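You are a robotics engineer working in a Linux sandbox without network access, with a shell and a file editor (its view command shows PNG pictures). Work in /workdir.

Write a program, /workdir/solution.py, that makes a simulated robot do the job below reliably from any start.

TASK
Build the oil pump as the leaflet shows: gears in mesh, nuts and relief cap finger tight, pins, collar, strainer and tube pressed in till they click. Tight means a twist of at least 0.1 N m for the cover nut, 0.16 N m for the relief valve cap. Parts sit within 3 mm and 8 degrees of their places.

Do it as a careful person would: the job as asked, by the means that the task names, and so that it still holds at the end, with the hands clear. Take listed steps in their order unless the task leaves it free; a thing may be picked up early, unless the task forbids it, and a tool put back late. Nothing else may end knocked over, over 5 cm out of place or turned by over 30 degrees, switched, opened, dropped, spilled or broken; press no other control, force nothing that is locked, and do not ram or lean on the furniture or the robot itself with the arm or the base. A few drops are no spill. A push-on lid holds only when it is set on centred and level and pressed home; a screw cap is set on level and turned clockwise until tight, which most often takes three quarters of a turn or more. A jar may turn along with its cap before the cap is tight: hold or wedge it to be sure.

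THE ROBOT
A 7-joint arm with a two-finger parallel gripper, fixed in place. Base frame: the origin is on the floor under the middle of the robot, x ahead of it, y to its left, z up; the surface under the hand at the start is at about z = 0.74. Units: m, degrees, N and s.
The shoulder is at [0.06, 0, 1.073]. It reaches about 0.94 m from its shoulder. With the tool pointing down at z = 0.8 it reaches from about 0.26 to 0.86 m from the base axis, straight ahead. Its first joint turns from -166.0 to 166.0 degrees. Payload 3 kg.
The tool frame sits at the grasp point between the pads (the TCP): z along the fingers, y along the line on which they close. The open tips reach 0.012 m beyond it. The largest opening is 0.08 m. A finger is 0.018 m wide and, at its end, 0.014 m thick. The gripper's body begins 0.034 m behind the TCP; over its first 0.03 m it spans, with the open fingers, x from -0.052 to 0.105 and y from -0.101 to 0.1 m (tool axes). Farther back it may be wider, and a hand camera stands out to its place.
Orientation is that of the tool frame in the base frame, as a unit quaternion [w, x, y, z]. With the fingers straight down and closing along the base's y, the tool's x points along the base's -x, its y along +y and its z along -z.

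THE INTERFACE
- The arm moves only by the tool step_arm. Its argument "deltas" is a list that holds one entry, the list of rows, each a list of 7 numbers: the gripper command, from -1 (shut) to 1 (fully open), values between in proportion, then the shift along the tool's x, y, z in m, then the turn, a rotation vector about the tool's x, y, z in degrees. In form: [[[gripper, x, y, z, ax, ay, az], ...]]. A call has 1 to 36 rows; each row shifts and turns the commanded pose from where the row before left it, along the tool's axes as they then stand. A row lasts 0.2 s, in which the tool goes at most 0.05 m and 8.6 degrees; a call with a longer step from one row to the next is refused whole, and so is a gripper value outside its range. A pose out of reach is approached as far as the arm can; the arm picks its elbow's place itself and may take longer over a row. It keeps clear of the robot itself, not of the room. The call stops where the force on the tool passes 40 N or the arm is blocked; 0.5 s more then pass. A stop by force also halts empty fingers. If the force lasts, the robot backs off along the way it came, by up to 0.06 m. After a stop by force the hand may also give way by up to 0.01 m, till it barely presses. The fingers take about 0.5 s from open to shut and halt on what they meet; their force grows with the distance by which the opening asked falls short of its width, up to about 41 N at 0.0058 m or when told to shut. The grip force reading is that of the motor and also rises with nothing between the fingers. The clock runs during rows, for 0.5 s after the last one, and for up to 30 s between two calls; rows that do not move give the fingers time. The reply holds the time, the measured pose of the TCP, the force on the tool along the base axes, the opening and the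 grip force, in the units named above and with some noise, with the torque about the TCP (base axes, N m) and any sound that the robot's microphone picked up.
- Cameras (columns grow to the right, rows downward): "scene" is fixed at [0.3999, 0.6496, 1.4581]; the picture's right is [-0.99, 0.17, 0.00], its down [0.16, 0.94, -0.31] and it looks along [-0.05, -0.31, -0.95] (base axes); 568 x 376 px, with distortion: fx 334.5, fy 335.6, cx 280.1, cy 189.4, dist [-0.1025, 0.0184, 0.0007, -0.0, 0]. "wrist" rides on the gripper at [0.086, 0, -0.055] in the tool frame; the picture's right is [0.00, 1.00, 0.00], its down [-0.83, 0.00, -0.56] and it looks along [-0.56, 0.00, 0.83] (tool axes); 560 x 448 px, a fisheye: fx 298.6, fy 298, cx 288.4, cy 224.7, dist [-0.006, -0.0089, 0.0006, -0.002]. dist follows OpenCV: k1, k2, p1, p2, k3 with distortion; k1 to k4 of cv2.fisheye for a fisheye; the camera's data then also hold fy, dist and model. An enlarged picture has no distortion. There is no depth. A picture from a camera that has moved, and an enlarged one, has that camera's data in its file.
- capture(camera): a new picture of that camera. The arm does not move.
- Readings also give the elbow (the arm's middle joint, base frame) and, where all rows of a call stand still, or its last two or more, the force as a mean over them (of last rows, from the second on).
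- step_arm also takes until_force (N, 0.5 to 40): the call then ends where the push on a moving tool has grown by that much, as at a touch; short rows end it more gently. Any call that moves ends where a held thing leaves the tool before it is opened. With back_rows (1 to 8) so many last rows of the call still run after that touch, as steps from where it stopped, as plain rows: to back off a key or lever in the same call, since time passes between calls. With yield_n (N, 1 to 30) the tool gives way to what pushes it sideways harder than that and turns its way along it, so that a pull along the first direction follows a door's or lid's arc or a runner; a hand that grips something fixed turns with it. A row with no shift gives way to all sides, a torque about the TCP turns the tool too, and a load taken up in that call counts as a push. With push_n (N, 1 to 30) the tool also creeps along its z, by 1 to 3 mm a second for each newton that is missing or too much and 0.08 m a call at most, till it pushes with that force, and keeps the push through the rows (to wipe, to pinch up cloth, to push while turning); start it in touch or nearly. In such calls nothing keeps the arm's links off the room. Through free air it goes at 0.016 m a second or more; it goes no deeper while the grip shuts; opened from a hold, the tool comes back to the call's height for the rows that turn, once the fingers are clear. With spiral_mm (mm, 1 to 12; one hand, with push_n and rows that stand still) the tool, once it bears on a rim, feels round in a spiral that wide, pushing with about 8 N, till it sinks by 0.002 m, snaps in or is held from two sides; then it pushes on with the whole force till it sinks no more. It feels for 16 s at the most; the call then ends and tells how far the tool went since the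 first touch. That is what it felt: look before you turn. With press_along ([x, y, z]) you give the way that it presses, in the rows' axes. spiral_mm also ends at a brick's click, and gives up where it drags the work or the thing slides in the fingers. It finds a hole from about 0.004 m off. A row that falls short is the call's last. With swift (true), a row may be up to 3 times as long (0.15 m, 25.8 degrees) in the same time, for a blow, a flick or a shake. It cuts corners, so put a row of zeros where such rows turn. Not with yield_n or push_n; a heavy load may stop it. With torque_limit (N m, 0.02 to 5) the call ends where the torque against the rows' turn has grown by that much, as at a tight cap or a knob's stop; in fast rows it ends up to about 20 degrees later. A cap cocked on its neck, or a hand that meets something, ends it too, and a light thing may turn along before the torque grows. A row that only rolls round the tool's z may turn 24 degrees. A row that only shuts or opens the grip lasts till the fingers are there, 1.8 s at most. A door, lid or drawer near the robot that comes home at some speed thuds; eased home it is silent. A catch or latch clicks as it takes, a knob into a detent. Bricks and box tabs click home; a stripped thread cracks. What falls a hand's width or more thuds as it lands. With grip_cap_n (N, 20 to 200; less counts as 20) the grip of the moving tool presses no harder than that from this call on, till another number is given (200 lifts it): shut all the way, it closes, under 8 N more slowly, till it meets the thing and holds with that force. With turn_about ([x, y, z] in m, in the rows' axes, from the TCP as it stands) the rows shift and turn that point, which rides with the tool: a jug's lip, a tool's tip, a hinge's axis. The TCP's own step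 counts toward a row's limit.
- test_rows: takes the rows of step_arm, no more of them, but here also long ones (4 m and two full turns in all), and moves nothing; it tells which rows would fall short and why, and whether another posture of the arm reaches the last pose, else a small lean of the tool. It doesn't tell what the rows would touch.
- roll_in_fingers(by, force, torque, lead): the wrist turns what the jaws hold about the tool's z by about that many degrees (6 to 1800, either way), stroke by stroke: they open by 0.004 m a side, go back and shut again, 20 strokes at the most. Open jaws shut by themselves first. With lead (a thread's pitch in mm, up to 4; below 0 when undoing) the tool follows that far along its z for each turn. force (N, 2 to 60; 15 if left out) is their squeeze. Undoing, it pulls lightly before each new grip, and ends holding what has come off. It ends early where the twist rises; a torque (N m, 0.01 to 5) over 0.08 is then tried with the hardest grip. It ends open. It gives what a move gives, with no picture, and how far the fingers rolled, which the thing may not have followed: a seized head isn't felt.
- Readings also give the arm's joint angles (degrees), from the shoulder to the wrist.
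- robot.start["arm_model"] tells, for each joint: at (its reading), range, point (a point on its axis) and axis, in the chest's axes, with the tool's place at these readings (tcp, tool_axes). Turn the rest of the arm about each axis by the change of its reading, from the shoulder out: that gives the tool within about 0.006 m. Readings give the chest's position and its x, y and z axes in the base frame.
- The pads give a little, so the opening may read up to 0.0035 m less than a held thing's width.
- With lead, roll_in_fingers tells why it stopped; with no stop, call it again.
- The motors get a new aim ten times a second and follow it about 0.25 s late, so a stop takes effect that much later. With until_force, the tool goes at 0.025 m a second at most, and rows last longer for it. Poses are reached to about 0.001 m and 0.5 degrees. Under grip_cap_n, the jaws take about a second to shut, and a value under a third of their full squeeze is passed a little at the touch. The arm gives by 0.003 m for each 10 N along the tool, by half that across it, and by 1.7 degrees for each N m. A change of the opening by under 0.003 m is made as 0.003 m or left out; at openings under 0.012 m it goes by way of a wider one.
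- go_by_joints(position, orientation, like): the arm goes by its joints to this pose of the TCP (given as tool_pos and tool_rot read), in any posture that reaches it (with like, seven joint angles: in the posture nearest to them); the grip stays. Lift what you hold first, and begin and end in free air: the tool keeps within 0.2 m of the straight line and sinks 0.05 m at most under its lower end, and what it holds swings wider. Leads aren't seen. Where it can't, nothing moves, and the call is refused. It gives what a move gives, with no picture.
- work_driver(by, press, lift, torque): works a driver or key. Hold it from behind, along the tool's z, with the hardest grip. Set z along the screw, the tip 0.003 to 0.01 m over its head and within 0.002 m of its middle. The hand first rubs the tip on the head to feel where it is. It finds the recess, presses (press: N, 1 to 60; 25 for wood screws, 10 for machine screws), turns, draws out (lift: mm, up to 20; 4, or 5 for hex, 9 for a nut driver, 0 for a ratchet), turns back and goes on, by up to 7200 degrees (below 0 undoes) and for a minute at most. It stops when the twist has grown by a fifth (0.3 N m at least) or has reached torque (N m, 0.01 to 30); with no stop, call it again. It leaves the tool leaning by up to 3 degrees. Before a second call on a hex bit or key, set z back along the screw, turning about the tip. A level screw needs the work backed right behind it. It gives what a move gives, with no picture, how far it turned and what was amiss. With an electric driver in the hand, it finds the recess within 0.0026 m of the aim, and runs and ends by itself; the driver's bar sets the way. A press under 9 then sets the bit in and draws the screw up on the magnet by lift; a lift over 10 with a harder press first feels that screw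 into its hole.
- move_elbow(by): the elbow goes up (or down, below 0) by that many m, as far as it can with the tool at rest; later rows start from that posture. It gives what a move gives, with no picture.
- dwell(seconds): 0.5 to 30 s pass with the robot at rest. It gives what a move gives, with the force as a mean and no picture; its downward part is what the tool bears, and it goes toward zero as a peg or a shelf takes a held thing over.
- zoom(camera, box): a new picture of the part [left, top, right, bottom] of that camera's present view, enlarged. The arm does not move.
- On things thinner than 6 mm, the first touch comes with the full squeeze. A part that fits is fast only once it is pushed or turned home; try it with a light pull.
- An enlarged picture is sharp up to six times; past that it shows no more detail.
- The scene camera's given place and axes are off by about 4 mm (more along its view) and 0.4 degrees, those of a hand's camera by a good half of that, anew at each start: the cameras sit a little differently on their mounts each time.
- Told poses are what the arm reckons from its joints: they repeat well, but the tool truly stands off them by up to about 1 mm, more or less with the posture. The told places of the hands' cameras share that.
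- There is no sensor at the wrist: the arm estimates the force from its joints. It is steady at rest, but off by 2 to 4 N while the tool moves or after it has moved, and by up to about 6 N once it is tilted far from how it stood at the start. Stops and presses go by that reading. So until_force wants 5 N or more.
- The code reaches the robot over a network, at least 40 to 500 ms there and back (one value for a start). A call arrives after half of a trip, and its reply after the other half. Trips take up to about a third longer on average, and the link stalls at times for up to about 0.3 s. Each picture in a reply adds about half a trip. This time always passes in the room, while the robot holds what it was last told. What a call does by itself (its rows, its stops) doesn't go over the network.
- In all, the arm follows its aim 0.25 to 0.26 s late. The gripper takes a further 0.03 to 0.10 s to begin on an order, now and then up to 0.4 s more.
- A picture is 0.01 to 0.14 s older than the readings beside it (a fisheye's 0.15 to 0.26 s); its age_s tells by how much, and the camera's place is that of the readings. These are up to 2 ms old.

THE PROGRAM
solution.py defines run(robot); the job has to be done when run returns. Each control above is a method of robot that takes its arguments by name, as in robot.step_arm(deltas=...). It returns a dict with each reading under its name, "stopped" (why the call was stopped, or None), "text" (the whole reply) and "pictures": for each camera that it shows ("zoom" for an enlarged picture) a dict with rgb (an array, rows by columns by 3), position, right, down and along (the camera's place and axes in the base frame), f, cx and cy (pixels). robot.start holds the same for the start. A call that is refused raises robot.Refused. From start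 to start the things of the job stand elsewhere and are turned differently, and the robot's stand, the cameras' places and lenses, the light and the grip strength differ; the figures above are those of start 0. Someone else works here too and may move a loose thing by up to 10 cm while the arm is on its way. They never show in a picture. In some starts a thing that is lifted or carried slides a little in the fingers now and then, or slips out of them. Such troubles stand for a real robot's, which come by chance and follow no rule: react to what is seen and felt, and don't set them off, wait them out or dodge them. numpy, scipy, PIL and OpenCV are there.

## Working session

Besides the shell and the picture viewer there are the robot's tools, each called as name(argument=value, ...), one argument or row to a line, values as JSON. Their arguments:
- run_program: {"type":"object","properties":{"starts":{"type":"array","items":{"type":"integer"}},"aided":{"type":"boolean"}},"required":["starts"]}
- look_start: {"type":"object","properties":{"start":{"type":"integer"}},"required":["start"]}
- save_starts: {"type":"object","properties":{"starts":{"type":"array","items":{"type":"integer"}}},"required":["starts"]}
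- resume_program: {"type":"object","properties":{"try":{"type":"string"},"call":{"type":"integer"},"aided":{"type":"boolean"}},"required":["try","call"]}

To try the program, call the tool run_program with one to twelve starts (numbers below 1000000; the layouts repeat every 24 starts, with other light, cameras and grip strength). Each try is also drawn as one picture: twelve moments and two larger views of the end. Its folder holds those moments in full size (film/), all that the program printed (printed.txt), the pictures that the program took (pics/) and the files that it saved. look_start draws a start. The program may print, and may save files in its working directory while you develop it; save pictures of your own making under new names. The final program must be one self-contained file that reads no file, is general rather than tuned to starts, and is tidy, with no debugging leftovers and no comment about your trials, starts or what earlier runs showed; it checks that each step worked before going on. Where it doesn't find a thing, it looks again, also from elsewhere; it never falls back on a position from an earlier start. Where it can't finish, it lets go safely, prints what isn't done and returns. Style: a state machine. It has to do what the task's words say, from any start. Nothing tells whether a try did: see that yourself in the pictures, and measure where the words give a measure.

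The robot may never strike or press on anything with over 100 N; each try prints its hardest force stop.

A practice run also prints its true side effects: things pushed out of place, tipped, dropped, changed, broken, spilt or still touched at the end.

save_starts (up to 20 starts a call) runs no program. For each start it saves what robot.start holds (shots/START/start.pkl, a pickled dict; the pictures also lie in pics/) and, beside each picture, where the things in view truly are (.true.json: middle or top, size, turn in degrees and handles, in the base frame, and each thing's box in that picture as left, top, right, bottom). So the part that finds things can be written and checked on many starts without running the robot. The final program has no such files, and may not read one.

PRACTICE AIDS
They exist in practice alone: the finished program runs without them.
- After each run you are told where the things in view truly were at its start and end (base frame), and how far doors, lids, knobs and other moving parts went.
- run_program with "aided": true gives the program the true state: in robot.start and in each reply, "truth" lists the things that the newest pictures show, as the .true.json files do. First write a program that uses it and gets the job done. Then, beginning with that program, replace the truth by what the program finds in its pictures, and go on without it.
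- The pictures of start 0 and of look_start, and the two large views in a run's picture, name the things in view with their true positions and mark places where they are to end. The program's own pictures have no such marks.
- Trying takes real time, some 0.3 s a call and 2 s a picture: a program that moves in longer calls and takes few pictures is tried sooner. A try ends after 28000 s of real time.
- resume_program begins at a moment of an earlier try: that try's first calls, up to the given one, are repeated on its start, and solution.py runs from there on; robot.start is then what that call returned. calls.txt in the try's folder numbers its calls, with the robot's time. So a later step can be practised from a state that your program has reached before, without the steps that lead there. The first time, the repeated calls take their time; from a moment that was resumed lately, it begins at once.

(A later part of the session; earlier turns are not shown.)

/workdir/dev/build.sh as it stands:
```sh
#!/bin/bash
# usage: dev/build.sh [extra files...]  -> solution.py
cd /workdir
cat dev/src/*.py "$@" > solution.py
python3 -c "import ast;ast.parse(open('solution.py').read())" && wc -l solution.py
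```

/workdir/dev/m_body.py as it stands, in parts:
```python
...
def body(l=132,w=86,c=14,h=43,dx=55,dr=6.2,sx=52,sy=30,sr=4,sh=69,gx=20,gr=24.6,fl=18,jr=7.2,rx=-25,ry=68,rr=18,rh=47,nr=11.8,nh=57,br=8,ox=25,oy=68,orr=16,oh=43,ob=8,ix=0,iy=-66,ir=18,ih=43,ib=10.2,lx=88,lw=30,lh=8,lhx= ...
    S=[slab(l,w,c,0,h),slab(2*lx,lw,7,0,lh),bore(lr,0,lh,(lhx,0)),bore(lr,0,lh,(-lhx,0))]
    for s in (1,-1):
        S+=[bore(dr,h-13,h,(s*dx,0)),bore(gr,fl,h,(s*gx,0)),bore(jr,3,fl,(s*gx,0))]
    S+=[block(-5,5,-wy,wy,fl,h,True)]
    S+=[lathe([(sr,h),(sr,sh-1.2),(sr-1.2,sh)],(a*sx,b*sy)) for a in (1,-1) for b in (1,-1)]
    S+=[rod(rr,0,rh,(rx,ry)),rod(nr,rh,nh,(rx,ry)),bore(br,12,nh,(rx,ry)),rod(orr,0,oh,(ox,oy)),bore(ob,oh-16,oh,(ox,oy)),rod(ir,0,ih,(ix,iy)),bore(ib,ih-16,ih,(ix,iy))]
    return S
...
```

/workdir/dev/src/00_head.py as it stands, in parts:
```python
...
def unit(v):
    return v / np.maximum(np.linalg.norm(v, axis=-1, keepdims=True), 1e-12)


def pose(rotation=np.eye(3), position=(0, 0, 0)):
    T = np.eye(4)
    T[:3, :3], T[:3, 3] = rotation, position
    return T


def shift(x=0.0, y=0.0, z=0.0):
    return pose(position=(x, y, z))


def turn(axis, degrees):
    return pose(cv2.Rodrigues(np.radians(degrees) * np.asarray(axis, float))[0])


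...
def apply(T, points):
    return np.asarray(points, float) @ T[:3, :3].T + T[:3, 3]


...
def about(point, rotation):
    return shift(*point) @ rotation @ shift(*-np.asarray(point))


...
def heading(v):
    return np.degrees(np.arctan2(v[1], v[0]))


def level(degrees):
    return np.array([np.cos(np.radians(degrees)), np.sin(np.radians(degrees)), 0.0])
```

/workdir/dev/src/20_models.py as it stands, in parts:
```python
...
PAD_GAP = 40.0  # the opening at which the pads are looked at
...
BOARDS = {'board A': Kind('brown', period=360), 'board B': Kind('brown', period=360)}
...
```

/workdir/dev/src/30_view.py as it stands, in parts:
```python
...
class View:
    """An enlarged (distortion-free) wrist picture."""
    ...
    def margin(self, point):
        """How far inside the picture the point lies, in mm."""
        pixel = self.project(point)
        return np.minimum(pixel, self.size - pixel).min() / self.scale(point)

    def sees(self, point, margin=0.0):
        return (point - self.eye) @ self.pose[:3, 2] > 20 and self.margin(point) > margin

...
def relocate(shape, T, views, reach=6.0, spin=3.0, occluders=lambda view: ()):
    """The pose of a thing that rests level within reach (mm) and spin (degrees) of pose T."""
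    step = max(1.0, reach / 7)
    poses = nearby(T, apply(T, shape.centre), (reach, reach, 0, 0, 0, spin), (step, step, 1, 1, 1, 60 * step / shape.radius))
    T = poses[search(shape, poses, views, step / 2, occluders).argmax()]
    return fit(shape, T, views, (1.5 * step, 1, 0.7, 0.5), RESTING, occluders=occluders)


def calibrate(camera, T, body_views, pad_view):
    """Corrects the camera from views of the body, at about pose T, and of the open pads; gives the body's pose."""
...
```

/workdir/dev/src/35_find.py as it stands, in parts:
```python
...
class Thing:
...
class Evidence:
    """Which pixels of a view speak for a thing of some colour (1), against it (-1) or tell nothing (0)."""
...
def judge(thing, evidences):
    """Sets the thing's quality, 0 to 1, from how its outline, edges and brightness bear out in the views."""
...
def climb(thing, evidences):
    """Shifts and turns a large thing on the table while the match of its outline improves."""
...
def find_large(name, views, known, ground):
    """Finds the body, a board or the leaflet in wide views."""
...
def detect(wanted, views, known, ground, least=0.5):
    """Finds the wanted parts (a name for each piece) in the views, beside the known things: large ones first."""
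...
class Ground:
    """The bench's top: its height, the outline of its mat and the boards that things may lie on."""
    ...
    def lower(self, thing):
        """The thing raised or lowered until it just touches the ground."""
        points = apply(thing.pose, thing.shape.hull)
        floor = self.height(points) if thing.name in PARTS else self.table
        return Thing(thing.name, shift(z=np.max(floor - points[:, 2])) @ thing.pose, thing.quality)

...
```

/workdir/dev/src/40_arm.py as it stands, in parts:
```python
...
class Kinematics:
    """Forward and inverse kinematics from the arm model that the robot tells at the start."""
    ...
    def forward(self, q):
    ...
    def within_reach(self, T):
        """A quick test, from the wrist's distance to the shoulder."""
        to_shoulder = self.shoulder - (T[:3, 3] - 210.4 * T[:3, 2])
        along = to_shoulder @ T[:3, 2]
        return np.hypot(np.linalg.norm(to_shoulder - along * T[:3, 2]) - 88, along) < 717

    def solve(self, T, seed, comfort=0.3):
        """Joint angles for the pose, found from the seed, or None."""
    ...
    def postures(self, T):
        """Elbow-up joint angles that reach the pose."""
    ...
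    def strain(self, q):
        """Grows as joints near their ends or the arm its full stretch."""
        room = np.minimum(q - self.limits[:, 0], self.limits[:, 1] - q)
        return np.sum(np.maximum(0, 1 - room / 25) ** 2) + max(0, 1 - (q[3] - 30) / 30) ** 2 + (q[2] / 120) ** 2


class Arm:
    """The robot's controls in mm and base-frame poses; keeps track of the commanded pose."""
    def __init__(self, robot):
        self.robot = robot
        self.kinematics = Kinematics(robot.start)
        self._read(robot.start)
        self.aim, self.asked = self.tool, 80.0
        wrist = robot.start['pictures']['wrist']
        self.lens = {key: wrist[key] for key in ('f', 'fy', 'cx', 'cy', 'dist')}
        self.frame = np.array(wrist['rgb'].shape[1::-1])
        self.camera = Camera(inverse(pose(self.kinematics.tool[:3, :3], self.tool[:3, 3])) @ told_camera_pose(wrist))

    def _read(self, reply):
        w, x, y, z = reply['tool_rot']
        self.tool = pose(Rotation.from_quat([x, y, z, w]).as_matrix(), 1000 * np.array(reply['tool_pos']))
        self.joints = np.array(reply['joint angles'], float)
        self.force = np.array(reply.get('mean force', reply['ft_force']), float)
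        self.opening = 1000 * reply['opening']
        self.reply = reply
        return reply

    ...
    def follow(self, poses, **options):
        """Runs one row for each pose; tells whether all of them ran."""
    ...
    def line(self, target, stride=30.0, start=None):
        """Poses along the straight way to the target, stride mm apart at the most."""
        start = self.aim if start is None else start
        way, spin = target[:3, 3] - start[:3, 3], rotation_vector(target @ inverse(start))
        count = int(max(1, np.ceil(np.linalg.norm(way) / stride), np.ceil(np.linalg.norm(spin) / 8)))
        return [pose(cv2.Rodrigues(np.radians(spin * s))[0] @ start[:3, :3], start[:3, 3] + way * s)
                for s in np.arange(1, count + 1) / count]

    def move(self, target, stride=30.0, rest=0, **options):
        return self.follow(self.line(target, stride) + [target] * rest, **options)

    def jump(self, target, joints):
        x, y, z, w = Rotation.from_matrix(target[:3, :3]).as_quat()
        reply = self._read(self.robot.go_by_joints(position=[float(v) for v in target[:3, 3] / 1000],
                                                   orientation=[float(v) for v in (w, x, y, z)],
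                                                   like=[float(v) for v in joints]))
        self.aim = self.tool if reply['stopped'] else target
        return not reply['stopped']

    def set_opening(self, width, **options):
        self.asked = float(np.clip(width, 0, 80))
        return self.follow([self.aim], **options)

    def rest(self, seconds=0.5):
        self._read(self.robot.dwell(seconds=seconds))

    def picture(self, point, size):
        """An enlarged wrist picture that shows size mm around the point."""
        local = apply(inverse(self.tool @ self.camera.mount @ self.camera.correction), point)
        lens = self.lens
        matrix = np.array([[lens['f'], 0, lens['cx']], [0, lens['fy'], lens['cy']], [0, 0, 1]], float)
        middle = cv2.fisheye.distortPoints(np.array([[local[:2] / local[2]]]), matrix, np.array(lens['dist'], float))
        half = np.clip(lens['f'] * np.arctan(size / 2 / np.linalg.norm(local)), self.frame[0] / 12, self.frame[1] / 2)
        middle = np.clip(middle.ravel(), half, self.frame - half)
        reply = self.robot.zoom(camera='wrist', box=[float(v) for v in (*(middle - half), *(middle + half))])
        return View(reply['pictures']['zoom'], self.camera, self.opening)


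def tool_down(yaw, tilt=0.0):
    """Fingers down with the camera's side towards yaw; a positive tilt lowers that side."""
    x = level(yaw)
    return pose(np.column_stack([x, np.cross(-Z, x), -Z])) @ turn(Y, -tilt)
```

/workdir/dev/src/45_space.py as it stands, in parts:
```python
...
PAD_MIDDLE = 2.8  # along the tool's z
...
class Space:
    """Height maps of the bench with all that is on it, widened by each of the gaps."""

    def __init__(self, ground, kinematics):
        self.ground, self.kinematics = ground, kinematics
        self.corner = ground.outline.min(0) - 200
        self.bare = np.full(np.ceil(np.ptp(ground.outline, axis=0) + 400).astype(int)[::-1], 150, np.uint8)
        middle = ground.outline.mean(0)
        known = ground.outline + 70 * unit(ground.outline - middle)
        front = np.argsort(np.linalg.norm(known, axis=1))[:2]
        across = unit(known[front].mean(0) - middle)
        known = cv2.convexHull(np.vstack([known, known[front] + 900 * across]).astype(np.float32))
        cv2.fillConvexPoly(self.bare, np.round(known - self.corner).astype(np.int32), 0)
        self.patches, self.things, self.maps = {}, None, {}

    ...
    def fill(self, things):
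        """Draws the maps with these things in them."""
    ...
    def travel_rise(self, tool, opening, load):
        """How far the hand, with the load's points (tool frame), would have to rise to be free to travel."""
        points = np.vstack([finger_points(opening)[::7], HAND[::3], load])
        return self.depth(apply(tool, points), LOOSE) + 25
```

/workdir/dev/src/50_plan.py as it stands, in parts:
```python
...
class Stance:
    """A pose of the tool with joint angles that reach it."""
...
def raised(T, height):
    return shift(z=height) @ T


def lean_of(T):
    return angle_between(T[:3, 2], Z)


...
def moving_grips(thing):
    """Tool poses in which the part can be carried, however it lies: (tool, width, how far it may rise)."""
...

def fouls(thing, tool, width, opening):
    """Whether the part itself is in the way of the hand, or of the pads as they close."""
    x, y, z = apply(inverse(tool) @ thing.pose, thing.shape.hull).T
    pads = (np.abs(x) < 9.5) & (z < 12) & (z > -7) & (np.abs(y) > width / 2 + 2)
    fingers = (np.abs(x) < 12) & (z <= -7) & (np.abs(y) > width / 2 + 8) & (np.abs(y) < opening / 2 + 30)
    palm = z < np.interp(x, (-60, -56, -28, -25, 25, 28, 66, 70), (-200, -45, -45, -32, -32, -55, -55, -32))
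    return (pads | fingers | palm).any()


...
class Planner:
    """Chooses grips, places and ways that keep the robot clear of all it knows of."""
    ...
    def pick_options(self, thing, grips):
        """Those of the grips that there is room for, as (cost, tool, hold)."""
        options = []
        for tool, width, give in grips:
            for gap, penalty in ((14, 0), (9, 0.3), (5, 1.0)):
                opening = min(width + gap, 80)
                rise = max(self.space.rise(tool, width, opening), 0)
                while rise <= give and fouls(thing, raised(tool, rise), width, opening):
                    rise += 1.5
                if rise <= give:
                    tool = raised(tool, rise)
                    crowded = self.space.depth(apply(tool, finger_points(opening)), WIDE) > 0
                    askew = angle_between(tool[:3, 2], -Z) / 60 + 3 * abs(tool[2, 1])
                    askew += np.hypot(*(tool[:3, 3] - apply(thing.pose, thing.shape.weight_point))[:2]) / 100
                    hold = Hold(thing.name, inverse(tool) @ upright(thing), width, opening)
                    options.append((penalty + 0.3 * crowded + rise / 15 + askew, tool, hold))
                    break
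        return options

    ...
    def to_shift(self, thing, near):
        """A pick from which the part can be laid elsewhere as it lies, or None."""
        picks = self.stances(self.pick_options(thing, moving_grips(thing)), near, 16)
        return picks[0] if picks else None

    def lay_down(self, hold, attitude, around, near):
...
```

View /tmp/s.png

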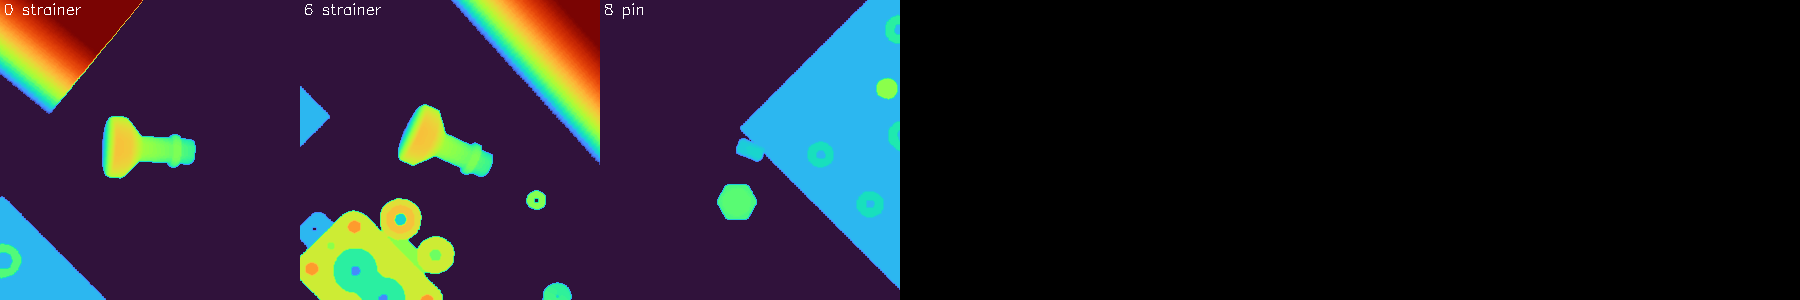

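```bash
cd /workdir && python3 - <<'E'
p='/workdir/dev/src/50_plan.py';s=open(p).read()
s=s.replace('''def fouls(''','''def awkward_grips(thing):
    """The same grips with the tool rolled to one side, or turned so that the closing pads have to turn the part."""
    for tool, width, give in moving_grips(thing):
        middle = apply(tool, [0, 0, PAD_MIDDLE])
        for roll in (-24, -16, -8, 8, 16, 24):
            yield about(middle, turn(level(heading(tool[:3, 1]) + 90), roll)) @ tool, width, give
        if abs(lean_of(thing.pose) - 90) < 45:
            for skew in (-24, -12, 12, 24):
                yield about(middle, turn(Z, skew)) @ tool, width + abs(skew) / 5, give


def fouls(''')
s=s.replace('''        picks = self.stances(self.pick_options(thing, moving_grips(thing)), near, 16)
        return picks[0] if picks else None
''','''        for grips in (moving_grips, awkward_grips):
            picks = self.stances(self.pick_options(thing, grips(thing)), near, 16)
            if picks:
                return picks[0]
        return None
''')
s=s.replace('''        for tool, width, give in grips:
            for gap''','''        for tool, width, give in grips:
            if not self.kinematics.within_reach(tool):
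                continue
            for gap''')
open(p,'w').write(s)

p='/workdir/dev/src/40_arm.py';s=open(p).read()
s=s.replace('''        self.kinematics = Kinematics(robot.start)
        self._read(robot.start)''','''        self.kinematics = Kinematics(robot.start)
        self.offset, self.sightings = np.zeros(3), []
        self._read(robot.start)''')
s=s.replace("as_matrix(), 1000 * np.array(reply['tool_pos']))","as_matrix(), 1000 * np.array(reply['tool_pos']) + self.offset)")
s=s.replace("for v in target[:3, 3] / 1000]","for v in (target[:3, 3] - self.offset) / 1000]")
s=s.replace('''        return View(reply['pictures']['zoom'], self.camera, self.opening)
''','''        view = View(reply['pictures']['zoom'], self.camera, self.opening)
        self._align(view)
        return view

    def _align(self, view):
        """Takes up the small offset between the told places of the tool and of its camera; the camera's count."""
        R = self.tool[:3, :3]
        gap = view.told[:3, 3] - self.tool[:3, 3] + self.offset
        self.sightings.append(np.c_[R, np.eye(3), gap])
        rows = np.vstack([*self.sightings, np.c_[np.zeros((3, 3)), 0.7 * np.eye(3), np.zeros(3)]])
        self.camera.mount[:3, 3] = np.linalg.lstsq(rows[:, :6], rows[:, 6], rcond=None)[0][:3]
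        change = shift(*gap - R @ self.camera.mount[:3, 3] - self.offset)
        self.offset, self.tool, self.aim = self.offset + change[:3, 3], change @ self.tool, change @ self.aim
''')
open(p,'w').write(s)

p='/workdir/dev/src/45_space.py';s=open(p).read()
s=s.replace('''    def __init__(self, ground, kinematics):
''','''    def __init__(self, ground, kinematics, unknown=0):
''').replace('''astype(np.int32), 0)
        self.patches''','''astype(np.int32), unknown)
        self.patches''').replace('''    """Height maps of the bench with all that is on it, widened by each of the gaps."""''','''    """Height maps of the bench with all that is on it, widened by each gap; things not yet found may be unknown mm high."""''')
open(p,'w').write(s)
E
cat > dev/src/55_scene.py <<'E'

# ---------------------------------------------------------------- moving about and looking

class Trouble(Exception):
    """A step did not go as planned."""


BENCH = 740.0
NO_LOAD = np.empty((0, 3))


class Workplace:
    """What is known of the bench, and the moves and looks that rest on it."""

    def __init__(self, arm):
        self.arm, self.kinematics = arm, arm.kinematics
        self.ground = self.space = self.planner = self.body = self.hold = None
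        self.furniture = []     # the leaflet and the boards
        self.loose = []         # the parts that lie about
        self.fitted = []        # the parts on the pump, with their poses in the body's frame

    @property
    def pump(self):
        return [self.body] + [Thing(part.name, self.body.pose @ part.pose) for part in self.fitted] if self.body else []

    def things(self, but=None):
        return [thing for thing in self.furniture + self.pump + self.loose if thing is not but]

    def map_bench(self, ground, unknown=0):
        self.ground, self.space = ground, Space(ground, self.kinematics, unknown)
        self.planner = Planner(self.space)

    def travel(self, tool, joints):
        """Goes to a pose in free air by a way that is clear."""
        arm, space = self.arm, self.space
        space.fill(self.things())
        load, opening = self.hold.load if self.hold else NO_LOAD, max(arm.opening, arm.asked)
        lifts = [space.travel_rise(T, opening, load) for T in (arm.aim, tool)]
        for extra in (0, 25, 60, 110, 180, 260):
            start, end = (raised(T, max(lift + extra, 0)) for T, lift in zip((arm.aim, tool), lifts))
            first, last = self.kinematics.solve(start, arm.joints, 0), self.kinematics.solve(end, joints, 0)
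            way = None if first is None or last is None else self.planner.way(first, last, opening, load)
            if way is not None:
                stops = [self.kinematics.forward(q)[0] for q in way[:-1]] + [end]
                if not (arm.move(start) and all(map(arm.jump, stops, way)) and arm.move(tool)):
                    raise Trouble('the arm was stopped on its way')
                return
        raise Trouble('there is no clear way for the arm')

    def hover(self, stance, height):
        """Goes to that height over a stance."""
        tool = raised(stance.tool, height)
        joints = self.kinematics.solve(tool, stance.joints, 0)
        self.travel(tool, stance.joints if joints is None else joints)

    def viewpoints(self, point, distance, sides):
        """Options (cost, tool, None) that show the point from that far, for each side (yaw, elevation)."""
        for yaw, elevation in sides:
            R = tool_down(yaw, 60 - elevation)[:3, :3]
            eye = point + distance * (np.cos(np.radians(elevation)) * level(yaw) + np.sin(np.radians(elevation)) * Z)
            yield (90 - elevation) / 40, pose(R, eye - R @ self.arm.camera.mount[:3, 3]), None

    def look(self, point, distance, size, sides=tuple(itertools.product(range(0, 360, 30), (88, 74, 60)))):
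        """A view of size mm around the point, from the handiest of the sides; None if the arm reaches none."""
        self.space.fill(self.things())
        options = [o for o in self.viewpoints(point, distance, sides) if self.space.travel_rise(o[1], 80, NO_LOAD) < 0]
        for stance in self.planner.stances(options, self.arm.joints, 12)[:1]:
            self.travel(stance.tool, stance.joints)
            return self.snap(point, size)
        return None

    def snap(self, point, size):
        self.arm.rest()
        return self.arm.picture(point, size)

    def overview(self, point):
        """A wide view from high above; needs no map."""
        options = self.viewpoints(point, 560, itertools.product(range(0, 360, 30), (88, 76)))
        stances = [Stance(tool, q, cost + self.kinematics.strain(q) + np.abs(q - self.arm.joints).max() / 200)
                   for cost, tool, _ in options for q in self.kinematics.postures(tool)]
        if stances:
            stance = min(stances, key=lambda stance: stance.cost)
            self.arm.jump(stance.tool, stance.joints)
        return self.snap(point, 1100)

    def bench_axes(self):
        """The middle of the mat's front edge, and the directions along that edge and away from the robot."""
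        outline = np.c_[self.ground.outline, np.full(4, self.ground.table)]
        edges = [(a + b) / 2 for a, b in zip(outline, np.roll(outline, 1, axis=0))]
        front = min(edges, key=lambda middle: np.hypot(*middle[:2]))
        away = unit(outline.mean(0) - front)
        return front, np.cross(Z, away), away

    def find_furniture(self):
        """Finds the mat, the leaflet and the body in wide views."""
        arm = self.arm
        arm.move(raised(arm.aim, max(BENCH + 380 - arm.aim[2, 3], 0)))
        ahead = heading(arm.tool[:3, 3] - self.kinematics.shoulder)
        views = [self.overview(self.kinematics.shoulder * [1, 1, 0] + 580 * level(ahead) + BENCH * Z)]
        self.ground = Ground(BENCH, views)
        front, along, away = self.bench_axes()
        middle = front + 230 * away - along * (front @ along)
        views += [self.overview(middle + side * along) for side in sorted((-240, 0, 280), key=lambda side: np.linalg.norm(
            middle + side * along - arm.tool[:3, 3]))[1:]]
        self.map_bench(Ground(BENCH, views), unknown=95)
        self.furniture, self.body = [], None
        leaflet = find_large('leaflet', views, [], self.ground)
        self.furniture = [leaflet] if leaflet else []
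        self.body = find_large('body', views, self.furniture, self.ground)
        if self.body is None:
            raise Trouble('the pump body is not to be seen')
        return views

    def calibrate_camera(self):
        """Corrects the camera from close views of the body, and measures the bench's height by it."""
        centre, views = self.body.centre, []
        outward = heading(centre - self.kinematics.shoulder)
        for yaw, elevation, distance in ((270, 70, 280), (20, 80, 300), (90, 80, 300), (180, 62, 240)):
            sides = [(outward + yaw + offset, elevation) for offset in (0, 25, -25)]
            views += filter(None, [self.look(centre, distance, 210, sides)])
        self.arm.set_opening(PAD_GAP)
        pads = self.snap(apply(self.arm.tool, [0, 0, -5]), 80)
        self.arm.set_opening(80)
        self.body = Thing('body', calibrate(self.arm.camera, self.body.pose, views, pads))
        self.ground.table = self.body.pose[2, 3]

    def tiles(self, rows=(110, 310)):
        """Views that cover the bench in reach, one after the other."""
        front, along, away = self.bench_axes()
        front -= along * (front @ along)
        sides = np.arange(-480, 601, 180)[::int(np.sign(-self.arm.tool[:3, 3] @ along)) or 1]
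        for k, depth in enumerate(rows):
            for side in sides[::1 if k % 2 == 0 else -1]:
                point = front + depth * away + side * along
                if self.ground.margin(point) > 0 and np.hypot(*(point - self.kinematics.shoulder)[:2]) < 920:
                    yield from filter(None, [self.look(point, 440, 380)])

    def survey(self):
        """Finds all that is on the bench."""
        overviews = self.find_furniture()
        self.calibrate_camera()
        tiles = list(self.tiles())
        self.furniture = [climb(self.ground.lower(leaflet), [Evidence(v, [], self.ground) for v in overviews + tiles])
                          for leaflet in self.furniture]
        for name in BOARDS:
            board = find_large(name, overviews, self.things(), self.ground)
            if board:
                self.furniture.append(self.square_up(board, tiles))
        self.ground.lay([thing for thing in self.furniture if thing.name in BOARDS] + [self.body])
        self.loose = detect([seat.name for seat in SEATS], tiles, self.things(), self.ground)
        self.map_bench(self.ground)

    def square_up(self, board, views):
        """A roughly placed board, fitted to closer views either way round."""
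        evidences = [Evidence(view, self.things(), self.ground) for view in views if view.sees(board.centre, -60)]
        hiders = {evidence.view: evidence.hiders() for evidence in evidences}
        poses = [relocate(board.shape, board.pose @ turn(Z, flip), list(hiders), 8, 3, hiders.get) for flip in (0, 180)]
        return max((judge(Thing(board.name, T), evidences) for T in poses), key=lambda thing: thing.quality)
E
python3 - <<'E'
p='/workdir/dev/src/40_arm.py';s=open(p).read()
s=s.replace('''    def move(self, target, stride=30.0, rest=0, **options):
        return self.follow(self.line(target, stride) + [target] * rest, **options)
''','''    def move(self, target, stride=30.0, rest=0, **options):
        if not rest and np.allclose(target, self.aim, atol=1e-6):
            return True
        return self.follow(self.line(target, stride) + [target] * rest, **options)
''')
open(p,'w').write(s)
E
cat > dev/harness.py <<'E'

# ================= dev harness (not part of the final program)
import pickle,time,os,sys,traceback,base64,zlib,json
from PIL import Image
np.set_printoptions(precision=2,suppress=True,linewidth=200)
LOG=None
def log(*a):
    global LOG
    LOG=LOG or open('log.txt','a')
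    print(*a,file=LOG,flush=True)
class Spy:
    """counts and logs the calls"""
    def __init__(s,robot,n=0): s.r=robot;s.n=n;s.start=robot.start;s.Refused=robot.Refused;s.truth={};s.t=0
    def __getattr__(s,name):
        f=getattr(s.r,name)
        def g(**k):
            try: r=f(**k)
            except s.r.Refused as e: log('   REFUSED',name,str(e)[:300]);raise
            s.n+=1;s.t=r.get('time_s',s.t)
            if r.get('truth'): s.truth=r['truth']
            opts={a:b for a,b in k.items() if a not in('deltas','position','orientation','like','box','camera','seconds')}
            known=('time_s','tool_pos','tool_rot','ft_force','ft_torque','opening','grip_force','joint angles','elbow','chest position','chest axes','mean force','text','pictures','stopped','truth')
            more={a:b for a,b in r.items() if a not in known}
            if name!='zoom' and (VERBOSE or opts or r.get('stopped') or more):
                log(f'   [{s.n} t{s.t:.1f}] {name}',len(k['deltas'][0]) if 'deltas' in k else '',opts,'p',np.round(1000*np.array(r['tool_pos']),1),'F',np.round(r.get('mean force',r['ft_force']),1),'M',np.round(r['ft_torque'],2),f"w {1000*r['opening']:.1f} g {r['grip_force']:.0f}",r.get('stopped') or '',more or '')
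            if TEXT and opts: log('      TEXT',r['text'].replace('\n',' | '))
            return r
        return g
VERBOSE=False;TEXT=False
class Pk(pickle.Pickler):
    def persistent_id(s,o):
        if isinstance(o,Spy): return 'robot'
        if isinstance(o,type) and o.__name__ in globals() and globals()[o.__name__] is o and o.__module__==__name__: return 'cls:'+o.__name__
        if isinstance(o,(Space,Planner)): return 'none'
        if isinstance(o,Seat): return 'seat:%d'%[id(x) for x in SEATS].index(id(o))
class Un(pickle.Unpickler):
    def persistent_load(s,p):
        return s.spy if p=='robot' else None if p=='none' else SEATS[int(p[5:])] if p.startswith('seat:') else globals()[p[4:]]
def checkpoint(obj,spy,tag):
    with open(f'ck_{spy.n:04d}_{tag}.pkl','wb') as f: Pk(f).dump(obj)
def restore(path,robot):
    u=Un(open(path,'rb'));u.spy=Spy(robot,int(os.path.basename(path)[3:7]));return u.load(),u.spy
_picture=Arm.picture
def picture(self,point,size):
    v=_picture(self,point,size);n=self.robot.n;v.n=n;v.truth=self.robot.truth
    cv2.imwrite(f'v{n:04d}.jpg',v.rgb[:,:,::-1],[cv2.IMWRITE_JPEG_QUALITY,97,cv2.IMWRITE_JPEG_SAMPLING_FACTOR,cv2.IMWRITE_JPEG_SAMPLING_FACTOR_444])
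    with open('views.jsonl','a') as f: f.write(json.dumps(dict(n=n,told=v.told.tolist(),f=v.f,c=v.centre.tolist(),opening=v.opening,mount=self.camera.mount.tolist(),corr=self.camera.correction.tolist(),mat=self.camera.mat.tolist(),truth=v.truth))+'\n')
    return v
Arm.picture=picture
def show(t): return f'{t.name} q{t.quality:.2f} at {t.centre.round(1)} lean {lean_of(t.pose):.1f}'
E
cat > /tmp/x1.py <<'E'
def run(robot):
    spy=Spy(robot);arm=Arm(spy);w=Workplace(arm);t0=time.process_time()
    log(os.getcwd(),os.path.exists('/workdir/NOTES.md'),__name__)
    try:
        w.survey()
        log('table',w.ground.table,'mount',arm.camera.mount[:3,3],'offset',arm.offset,'cpu',time.process_time()-t0,'t',spy.t)
        for t in w.things(): log(show(t))
        checkpoint(w,spy,'survey');print(len(w.loose),'parts')
    except Exception: log(traceback.format_exc());print('EXC')
E
dev/build.sh dev/harness.py /tmp/x1.py; python3 dev/t_plan.py 0 8
```

```text
1826 solution.py
0 3s pin U1.6/0.3(10) F0.1 | pin U2.1/0.4(10) F0.1 | spindle U1.5/0.4(0) F0.1 | idler gear U0.6/0.1(0) F0.2 | tube U1.7/0.4(2) F0.2 | strainer S2.0 U0.4/0.2(0) F0.2
8 4s pin S0.6 U1.8/0.2(10) F0.2 | pin S2.1 U2.0/0.2(10) F0.2 | spindle S0.9 U1.0/0.3(0) F0.2 | idler gear U1.3/0.2(0) F0.2 | drive gear U0.5/0.1(0) F0.2 | tube U1.4/0.5(2) F0.2 | strainer U1.2/0.3(4) F0.2
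```

run_program(
  starts=[0,1,2,7],
  aided=true,
)

```text
start 0: the program ran to its end; ended at 78 s after 65 calls; force stops 0; side effects: none; picture: runs/010_start0/film.png
truly, at the start (base frame, m): oil pump body middle [0.386, 0.471, 0.774], turned -45.0 degrees; idler gear middle [0.028, 0.671, 0.757], turned -136.0 degrees; drive gear middle [0.273, 0.76, 0.785], turned 156.0 degrees; pump cover middle [0.482, 0.196, 0.753], turned 143.0 degrees; relief plunger middle [0.165, 0.705, 0.759], turned 20.0 degrees; relief spring middle [0.305, 0.382, 0.755], turned 8.0 degrees; drive sprocket middle [0.619, 0.301, 0.756], turned 72.0 degrees; idler spindle middle [0.315, 0.574, 0.751], turned -9.0 degrees; dowel pin middle [0.115, 0.796, 0.746], turned -63.0 degrees; dowel pin middle [0.131, 0.466, 0.746], turned 73.0 degrees; cover nut middle [0.439, 0.308, 0.746], turned 9.0 degrees; cover nut middle [0.773, 0.283, 0.746], turned -158.0 degrees; cover nut middle [0.706, 0.163, 0.746], turned 23.0 degrees; cover nut middle [0.324, 0.276, 0.746], turned -93.0 degrees; relief valve cap middle [0.398, 0.651, 0.752], turned 114.0 degrees; retaining collar middle [0.583, 0.214, 0.746], turned -13.0 degrees
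truly, at the end (base frame, m): oil pump body middle [0.386, 0.471, 0.774], turned -45.0 degrees; idler gear middle [0.028, 0.671, 0.757], turned -136.0 degrees; drive gear middle [0.273, 0.76, 0.785], turned 156.0 degrees; pump cover middle [0.482, 0.196, 0.753], turned 143.0 degrees; relief plunger middle [0.165, 0.705, 0.759], turned 20.0 degrees; relief spring middle [0.305, 0.382, 0.755], turned 8.0 degrees; drive sprocket middle [0.619, 0.301, 0.756], turned 72.0 degrees; idler spindle middle [0.315, 0.574, 0.751], turned -9.0 degrees; dowel pin middle [0.115, 0.796, 0.746], turned -63.0 degrees; dowel pin middle [0.131, 0.466, 0.746], turned 73.0 degrees; cover nut middle [0.439, 0.308, 0.746], turned 9.0 degrees; cover nut middle [0.773, 0.283, 0.746], turned -158.0 degrees; cover nut middle [0.706, 0.163, 0.746], turned 23.0 degrees; cover nut middle [0.324, 0.276, 0.746], turned -93.0 degrees; relief valve cap middle [0.398, 0.651, 0.752], turned 114.0 degrees; retaining collar middle [0.583, 0.214, 0.746], turned -13.0 degrees
16 parts

start 1: the program ran to its end; ended at 98 s after 65 calls; force stops 0; side effects: none; picture: runs/010_start1/film.png
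truly, at the start (base frame, m): oil pump body middle [0.412, 0.535, 0.774], turned 131.0 degrees; idler gear middle [0.092, 0.525, 0.752], turned -40.0 degrees; drive gear middle [0.289, 0.815, 0.785], turned -156.0 degrees; pump cover middle [0.532, 0.187, 0.753], turned -48.0 degrees; relief plunger middle [0.243, 0.368, 0.751], turned 15.0 degrees; relief spring middle [0.038, 0.739, 0.755], turned 97.0 degrees; drive sprocket middle [0.578, 0.286, 0.756], turned -166.0 degrees; idler spindle middle [0.204, 0.592, 0.755], turned 102.0 degrees; dowel pin middle [0.211, 0.688, 0.754], turned -177.0 degrees; dowel pin middle [0.115, 0.815, 0.746], turned 14.0 degrees; cover nut middle [0.307, 0.425, 0.746], turned 68.0 degrees; cover nut middle [0.425, 0.216, 0.746], turned 156.0 degrees; cover nut middle [0.57, 0.442, 0.754], turned 163.0 degrees; relief valve cap middle [0.03, 0.644, 0.757], turned -28.0 degrees; retaining collar middle [0.53, 0.423, 0.754], turned -161.0 degrees; pickup strainer middle [0.692, 0.161, 0.76], turned 55.0 degrees
truly, at the end (base frame, m): oil pump body middle [0.412, 0.535, 0.774], turned 131.0 degrees; idler gear middle [0.092, 0.525, 0.752], turned -40.0 degrees; drive gear middle [0.289, 0.815, 0.785], turned -156.0 degrees; pump cover middle [0.532, 0.187, 0.753], turned -48.0 degrees; relief plunger middle [0.243, 0.368, 0.751], turned 15.0 degrees; relief spring middle [0.038, 0.739, 0.755], turned 97.0 degrees; drive sprocket middle [0.578, 0.286, 0.756], turned -166.0 degrees; idler spindle middle [0.204, 0.592, 0.755], turned 102.0 degrees; dowel pin middle [0.211, 0.688, 0.754], turned -177.0 degrees; dowel pin middle [0.115, 0.815, 0.746], turned 14.0 degrees; cover nut middle [0.518, 0.594, 0.746], turned -48.0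 degrees; cover nut middle [0.425, 0.216, 0.746], turned 156.0 degrees; cover nut middle [0.57, 0.442, 0.754], turned 163.0 degrees; relief valve cap middle [0.03, 0.644, 0.757], turned -28.0 degrees; retaining collar middle [0.53, 0.423, 0.754], turned -161.0 degrees; pickup strainer middle [0.692, 0.161, 0.76], turned 55.0 degrees
17 parts

start 2: the program ran to its end; ended at 87 s after 62 calls; force stops 0; side effects: none; picture: runs/010_start2/film.png
truly, at the start (base frame, m): oil pump body middle [0.525, 0.478, 0.774], turned -65.0 degrees; idler gear middle [0.356, 0.564, 0.76], turned 19.0 degrees; drive gear middle [0.451, 0.698, 0.759], turned 103.0 degrees; pump cover middle [0.616, 0.132, 0.753], turned -81.0 degrees; relief plunger middle [0.414, 0.749, 0.751], turned -165.0 degrees; relief spring middle [0.452, 0.245, 0.755], turned 82.0 degrees; drive sprocket middle [0.852, 0.343, 0.748], turned -152.0 degrees; idler spindle middle [0.257, 0.419, 0.747], turned 73.0 degrees; dowel pin middle [0.18, 0.493, 0.746], turned -14.0 degrees; dowel pin middle [0.156, 0.567, 0.746], turned 145.0 degrees; cover nut middle [0.785, 0.263, 0.754], turned 115.0 degrees; cover nut middle [0.377, 0.421, 0.746], turned 82.0 degrees; cover nut middle [0.51, 0.249, 0.746], turned -128.0 degrees; cover nut middle [0.75, 0.09, 0.746], turned 138.0 degrees; relief valve cap middle [0.095, 0.638, 0.752], turned 171.0 degrees; retaining collar middle [0.607, 0.354, 0.751], turned 9.0 degrees
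truly, at the end (base frame, m): oil pump body middle [0.525, 0.478, 0.774], turned -65.0 degrees; idler gear middle [0.356, 0.564, 0.76], turned 19.0 degrees; drive gear middle [0.451, 0.698, 0.759], turned 103.0 degrees; pump cover middle [0.616, 0.132, 0.753], turned -81.0 degrees; relief plunger middle [0.414, 0.749, 0.751], turned -165.0 degrees; relief spring middle [0.452, 0.245, 0.755], turned 82.0 degrees; drive sprocket middle [0.852, 0.343, 0.748], turned -152.0 degrees; idler spindle middle [0.257, 0.419, 0.747], turned 73.0 degrees; dowel pin middle [0.18, 0.493, 0.746], turned -14.0 degrees; dowel pin middle [0.156, 0.567, 0.746], turned 145.0 degrees; cover nut middle [0.785, 0.263, 0.754], turned 115.0 degrees; cover nut middle [0.51, 0.249, 0.746], turned -128.0 degrees; cover nut middle [0.75, 0.09, 0.746], turned 138.0 degrees; relief valve cap middle [0.095, 0.638, 0.752], turned 171.0 degrees; retaining collar middle [0.607, 0.354, 0.751], turned 9.0 degrees; pickup strainer middle [0.725, 0.406, 0.764], turned 111.0 degrees
17 parts

start 7: the program ran to its end; ended at 81 s after 68 calls; force stops 0; side effects: none; picture: runs/010_start7/film.png
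truly, at the start (base frame, m): oil pump body middle [0.4, 0.505, 0.774], turned -144.0 degrees; idler gear middle [0.003, 0.756, 0.752], turned -67.0 degrees; drive gear middle [0.293, 0.63, 0.793], turned 154.0 degrees; pump cover middle [0.426, 0.201, 0.753], turned -144.0 degrees; relief plunger middle [0.102, 0.459, 0.751], turned -125.0 degrees; relief spring middle [0.234, 0.424, 0.755], turned -122.0 degrees; drive sprocket middle [0.476, 0.105, 0.748], turned -132.0 degrees; idler spindle middle [0.166, 0.564, 0.755], turned -1.0 degrees; dowel pin middle [0.229, 0.768, 0.746], turned -122.0 degrees; dowel pin middle [0.118, 0.407, 0.746], turned -76.0 degrees; cover nut middle [0.38, 0.278, 0.746], turned 9.0 degrees; cover nut middle [0.331, 0.378, 0.746], turned 66.0 degrees; cover nut middle [0.629, 0.421, 0.746], turned -25.0 degrees; relief valve cap middle [0.235, 0.352, 0.752], turned 87.0 degrees; retaining collar middle [0.585, 0.243, 0.754], turned -42.0 degrees; pickup strainer middle [0.704, 0.099, 0.76], turned 82.0 degrees
truly, at the end (base frame, m): oil pump body middle [0.4, 0.505, 0.774], turned -144.0 degrees; idler gear middle [0.003, 0.756, 0.752], turned -67.0 degrees; drive gear middle [0.293, 0.63, 0.793], turned 154.0 degrees; pump cover middle [0.426, 0.201, 0.753], turned -144.0 degrees; relief plunger middle [0.102, 0.459, 0.751], turned -125.0 degrees; relief spring middle [0.234, 0.424, 0.755], turned -122.0 degrees; drive sprocket middle [0.476, 0.105, 0.748], turned -132.0 degrees; idler spindle middle [0.166, 0.564, 0.755], turned -1.0 degrees; dowel pin middle [0.229, 0.768, 0.746], turned -122.0 degrees; dowel pin middle [0.118, 0.407, 0.746], turned -76.0 degrees; cover nut middle [0.629, 0.421, 0.746], turned -25.0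 degrees; relief valve cap middle [0.235, 0.352, 0.752], turned 87.0 degrees; retaining collar middle [0.585, 0.243, 0.754], turned -42.0 degrees; pickup strainer middle [0.704, 0.099, 0.76], turned 82.0 degrees; outlet tube middle [0.486, 0.406, 0.751], turned 80.0 degrees; pump kit board middle [0.159, 0.612, 0.75], turned -45.0 degrees
17 parts
```

```bash
cd /workdir; cat runs/010_start0/log.txt; head -8 runs/010_start[127]/log.txt; ls -la runs/010_start0 | head -12; du -sh runs/010_start0; df -h /workdir | tail -1
```

```text
/workdir/runs/010_start0 True <run_path>
   [1 t1.4] step_arm 4 {} p [ 132.4  491.5 1120.2] F [0.4 1.2 0.3] M [-0.18  0.09 -0.04] w 80.0 g 0  {"joints allow a turn about the tool's z of": [40.0, -290.0]}
   [23 t34.9] step_arm 1 {} p [361.9 454.7 928.6] F [2.2 0.2 0.6] M [-0.07  0.36 -0.01] w 40.0 g 0  {"joints allow a turn about the tool's z of": [100.0, -240.0]}
   [26 t37.1] step_arm 1 {} p [361.9 454.7 928.6] F [2.2 0.1 0.6] M [-0.05  0.35 -0.02] w 80.0 g 0  {"joints allow a turn about the tool's z of": [100.0, -240.0]}
table 740.7946793133488 mount [ 85.72   0.08 -54.69] offset [-0.25  0.67  0.17] cpu 33.92125326 t 77.4
leaflet q198537.00 at [514.2 740.8 870.4] lean 60.0
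board A q0.77 at [193.8 647.2 750.8] lean 0.0
board B q0.74 at [614.7 318.1 752.4] lean 0.0
body q1.00 at [385.8 471.5 775.1] lean 0.0
drive gear q0.66 at [273.2 760.3 785.8] lean 0.3
cover q0.89 at [482.1 195.9 753.8] lean 0.4
sprocket q0.71 at [619.5 302.  757.3] lean 0.3
tube q0.82 at [511.1 529.  752.4] lean 92.9
strainer q0.92 at [731.5 510.5 761. ] lean 76.1
pin q0.76 at [114.8 796.8 746.8] lean 90.2
pin q0.64 at [131.4 465.9 746.8] lean 90.1
spindle q0.80 at [314.6 574.5 752.1] lean 79.3
nut q0.84 at [438.9 308.7 746.5] lean 0.1
nut q0.83 at [706.3 163.8 746.5] lean 0.2
nut q0.82 at [323.4 275.6 746.5] lean 0.2
nut q0.82 at [773.3 283.5 746.5] lean 0.1
plunger q0.86 at [164.9 705.4 759.8] lean 0.4
spring q0.90 at [304.4 382.2 755.3] lean 0.5
cap q0.89 at [398.5 652.  753. ] lean 0.4
collar q0.79 at [583.1 214.6 746.8] lean 0.2
==> runs/010_start1/log.txt <==
/workdir/runs/010_start1 True <run_path>
   [1 t1.5] step_arm 4 {} p [  68.8  468.  1120.5] F [ 0.1 -1.1  1. ] M [ 0.13 -0.02  0.04] w 79.9 g 0  {"joints allow a turn about the tool's z of": [40.0, -300.0]}
   [23 t41.8] step_arm 1 {} p [387.2 523.  928.8] F [-0.5 -0.2  0.3] M [ 0.05 -0.09  0.13] w 40.0 g 0  {"joints allow a turn about the tool's z of": [100.0, -270.0]}
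   [26 t44.9] step_arm 1 {} p [387.3 523.  928.8] F [-0.5 -0.2  0.3] M [ 0.07 -0.12  0.12] w 79.9 g 0  {"joints allow a turn about the tool's z of": [100.0, -270.0]}
table 741.4850102309256 mount [ 85.75  -0.05 -54.75] offset [ 0.6  -0.08  0.18] cpu 35.161538637999996 t 97.3
leaflet q131898.00 at [629.2 699.4 871.1] lean 60.0
board A q0.81 at [194.6 646.6 751.5] lean 0.0
board B q0.72 at [612.  329.8 753.1] lean 0.0

==> runs/010_start2/log.txt <==
/workdir/runs/010_start2 True <run_path>
   [1 t0.8] step_arm 1 {} p [ 455.9   34.4 1119.8] F [-0.3  0.8  0.1] M [-0.12 -0.03 -0.2 ] w 80.0 g 0  {"joints allow a turn about the tool's z of": [170.0, -270.0]}
   [23 t38.9] step_arm 1 {} p [498.7 472.1 928.4] F [-0.   1.4  1.5] M [0.   0.02 0.13] w 40.0 g 0  {"joints allow a turn about the tool's z of": [100.0, -260.0]}
   [26 t41.6] step_arm 1 {} p [498.7 472.1 928.4] F [0.  1.4 1.5] M [-0.03  0.05  0.13] w 80.0 g 0  {"joints allow a turn about the tool's z of": [100.0, -260.0]}
table 741.4782567147188 mount [ 85.77  -0.   -54.95] offset [0.48 0.81 0.42] cpu 34.364157901 t 86.3
leaflet q129839.00 at [729.8 629.7 871.1] lean 60.0
board A q0.70 at [301.8 612.9 751.5] lean 0.0
board B q0.69 at [722.5 282.3 753.1] lean 0.0

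==> runs/010_start7/log.txt <==
/workdir/runs/010_start7 True <run_path>
   [1 t1.4] step_arm 4 {} p [ 199.5  330.2 1119.9] F [ 1.3  0.1 -0.7] M [ 0.1   0.11 -0.04] w 79.9 g 0  {"joints allow a turn about the tool's z of": [80.0, -330.0]}
   [23 t34.5] step_arm 1 {} p [376.4 492.5 928.4] F [ 1.4 -0.4  0.4] M [0.15 0.18 0.07] w 40.0 g 0  {"joints allow a turn about the tool's z of": [100.0, -270.0]}
   [26 t36.7] step_arm 1 {} p [376.4 492.5 928.4] F [ 1.4 -0.4  0.4] M [0.16 0.18 0.06] w 79.9 g 0  {"joints allow a turn about the tool's z of": [100.0, -270.0]}
table 740.6750673490991 mount [ 85.8    0.03 -54.84] offset [-0.32 -0.32 -0.  ] cpu 34.564842477 t 80.5
leaflet q116858.00 at [606.3 670.5 870.3] lean 60.0
board A q0.78 at [158.1 610.4 750.7] lean 0.0
board B q0.75 at [579.  280.8 752.3] lean 0.0
total 5988
drwxr-xr-x  4 agent agent    4096 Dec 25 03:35 .
drwxr-xr-x 25 agent agent    4096 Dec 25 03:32 ..
-rw-r--r--  1 agent agent    1151 Jan  1  1970 calls.txt
-rw-r--r--  1 agent agent 2216746 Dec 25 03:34 ck_0065_survey.pkl
drwxr-xr-x  2 agent agent    4096 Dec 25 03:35 film
-rw-r--r--  1 agent agent 1569173 Jan  1  1970 film.png
-rw-r--r--  1 agent agent    1531 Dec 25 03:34 log.txt
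drwxr-xr-x  2 agent agent    4096 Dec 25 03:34 pics
-rw-r--r--  1 agent agent       9 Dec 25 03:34 printed.txt
-rw-r--r--  1 agent agent   91158 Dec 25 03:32 solution.py
-rw-r--r--  1 agent agent  125330 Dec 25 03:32 v0004.jpg
17M	runs/010_start0
/dev/vda        252G  1.9G   80G   3% /
```

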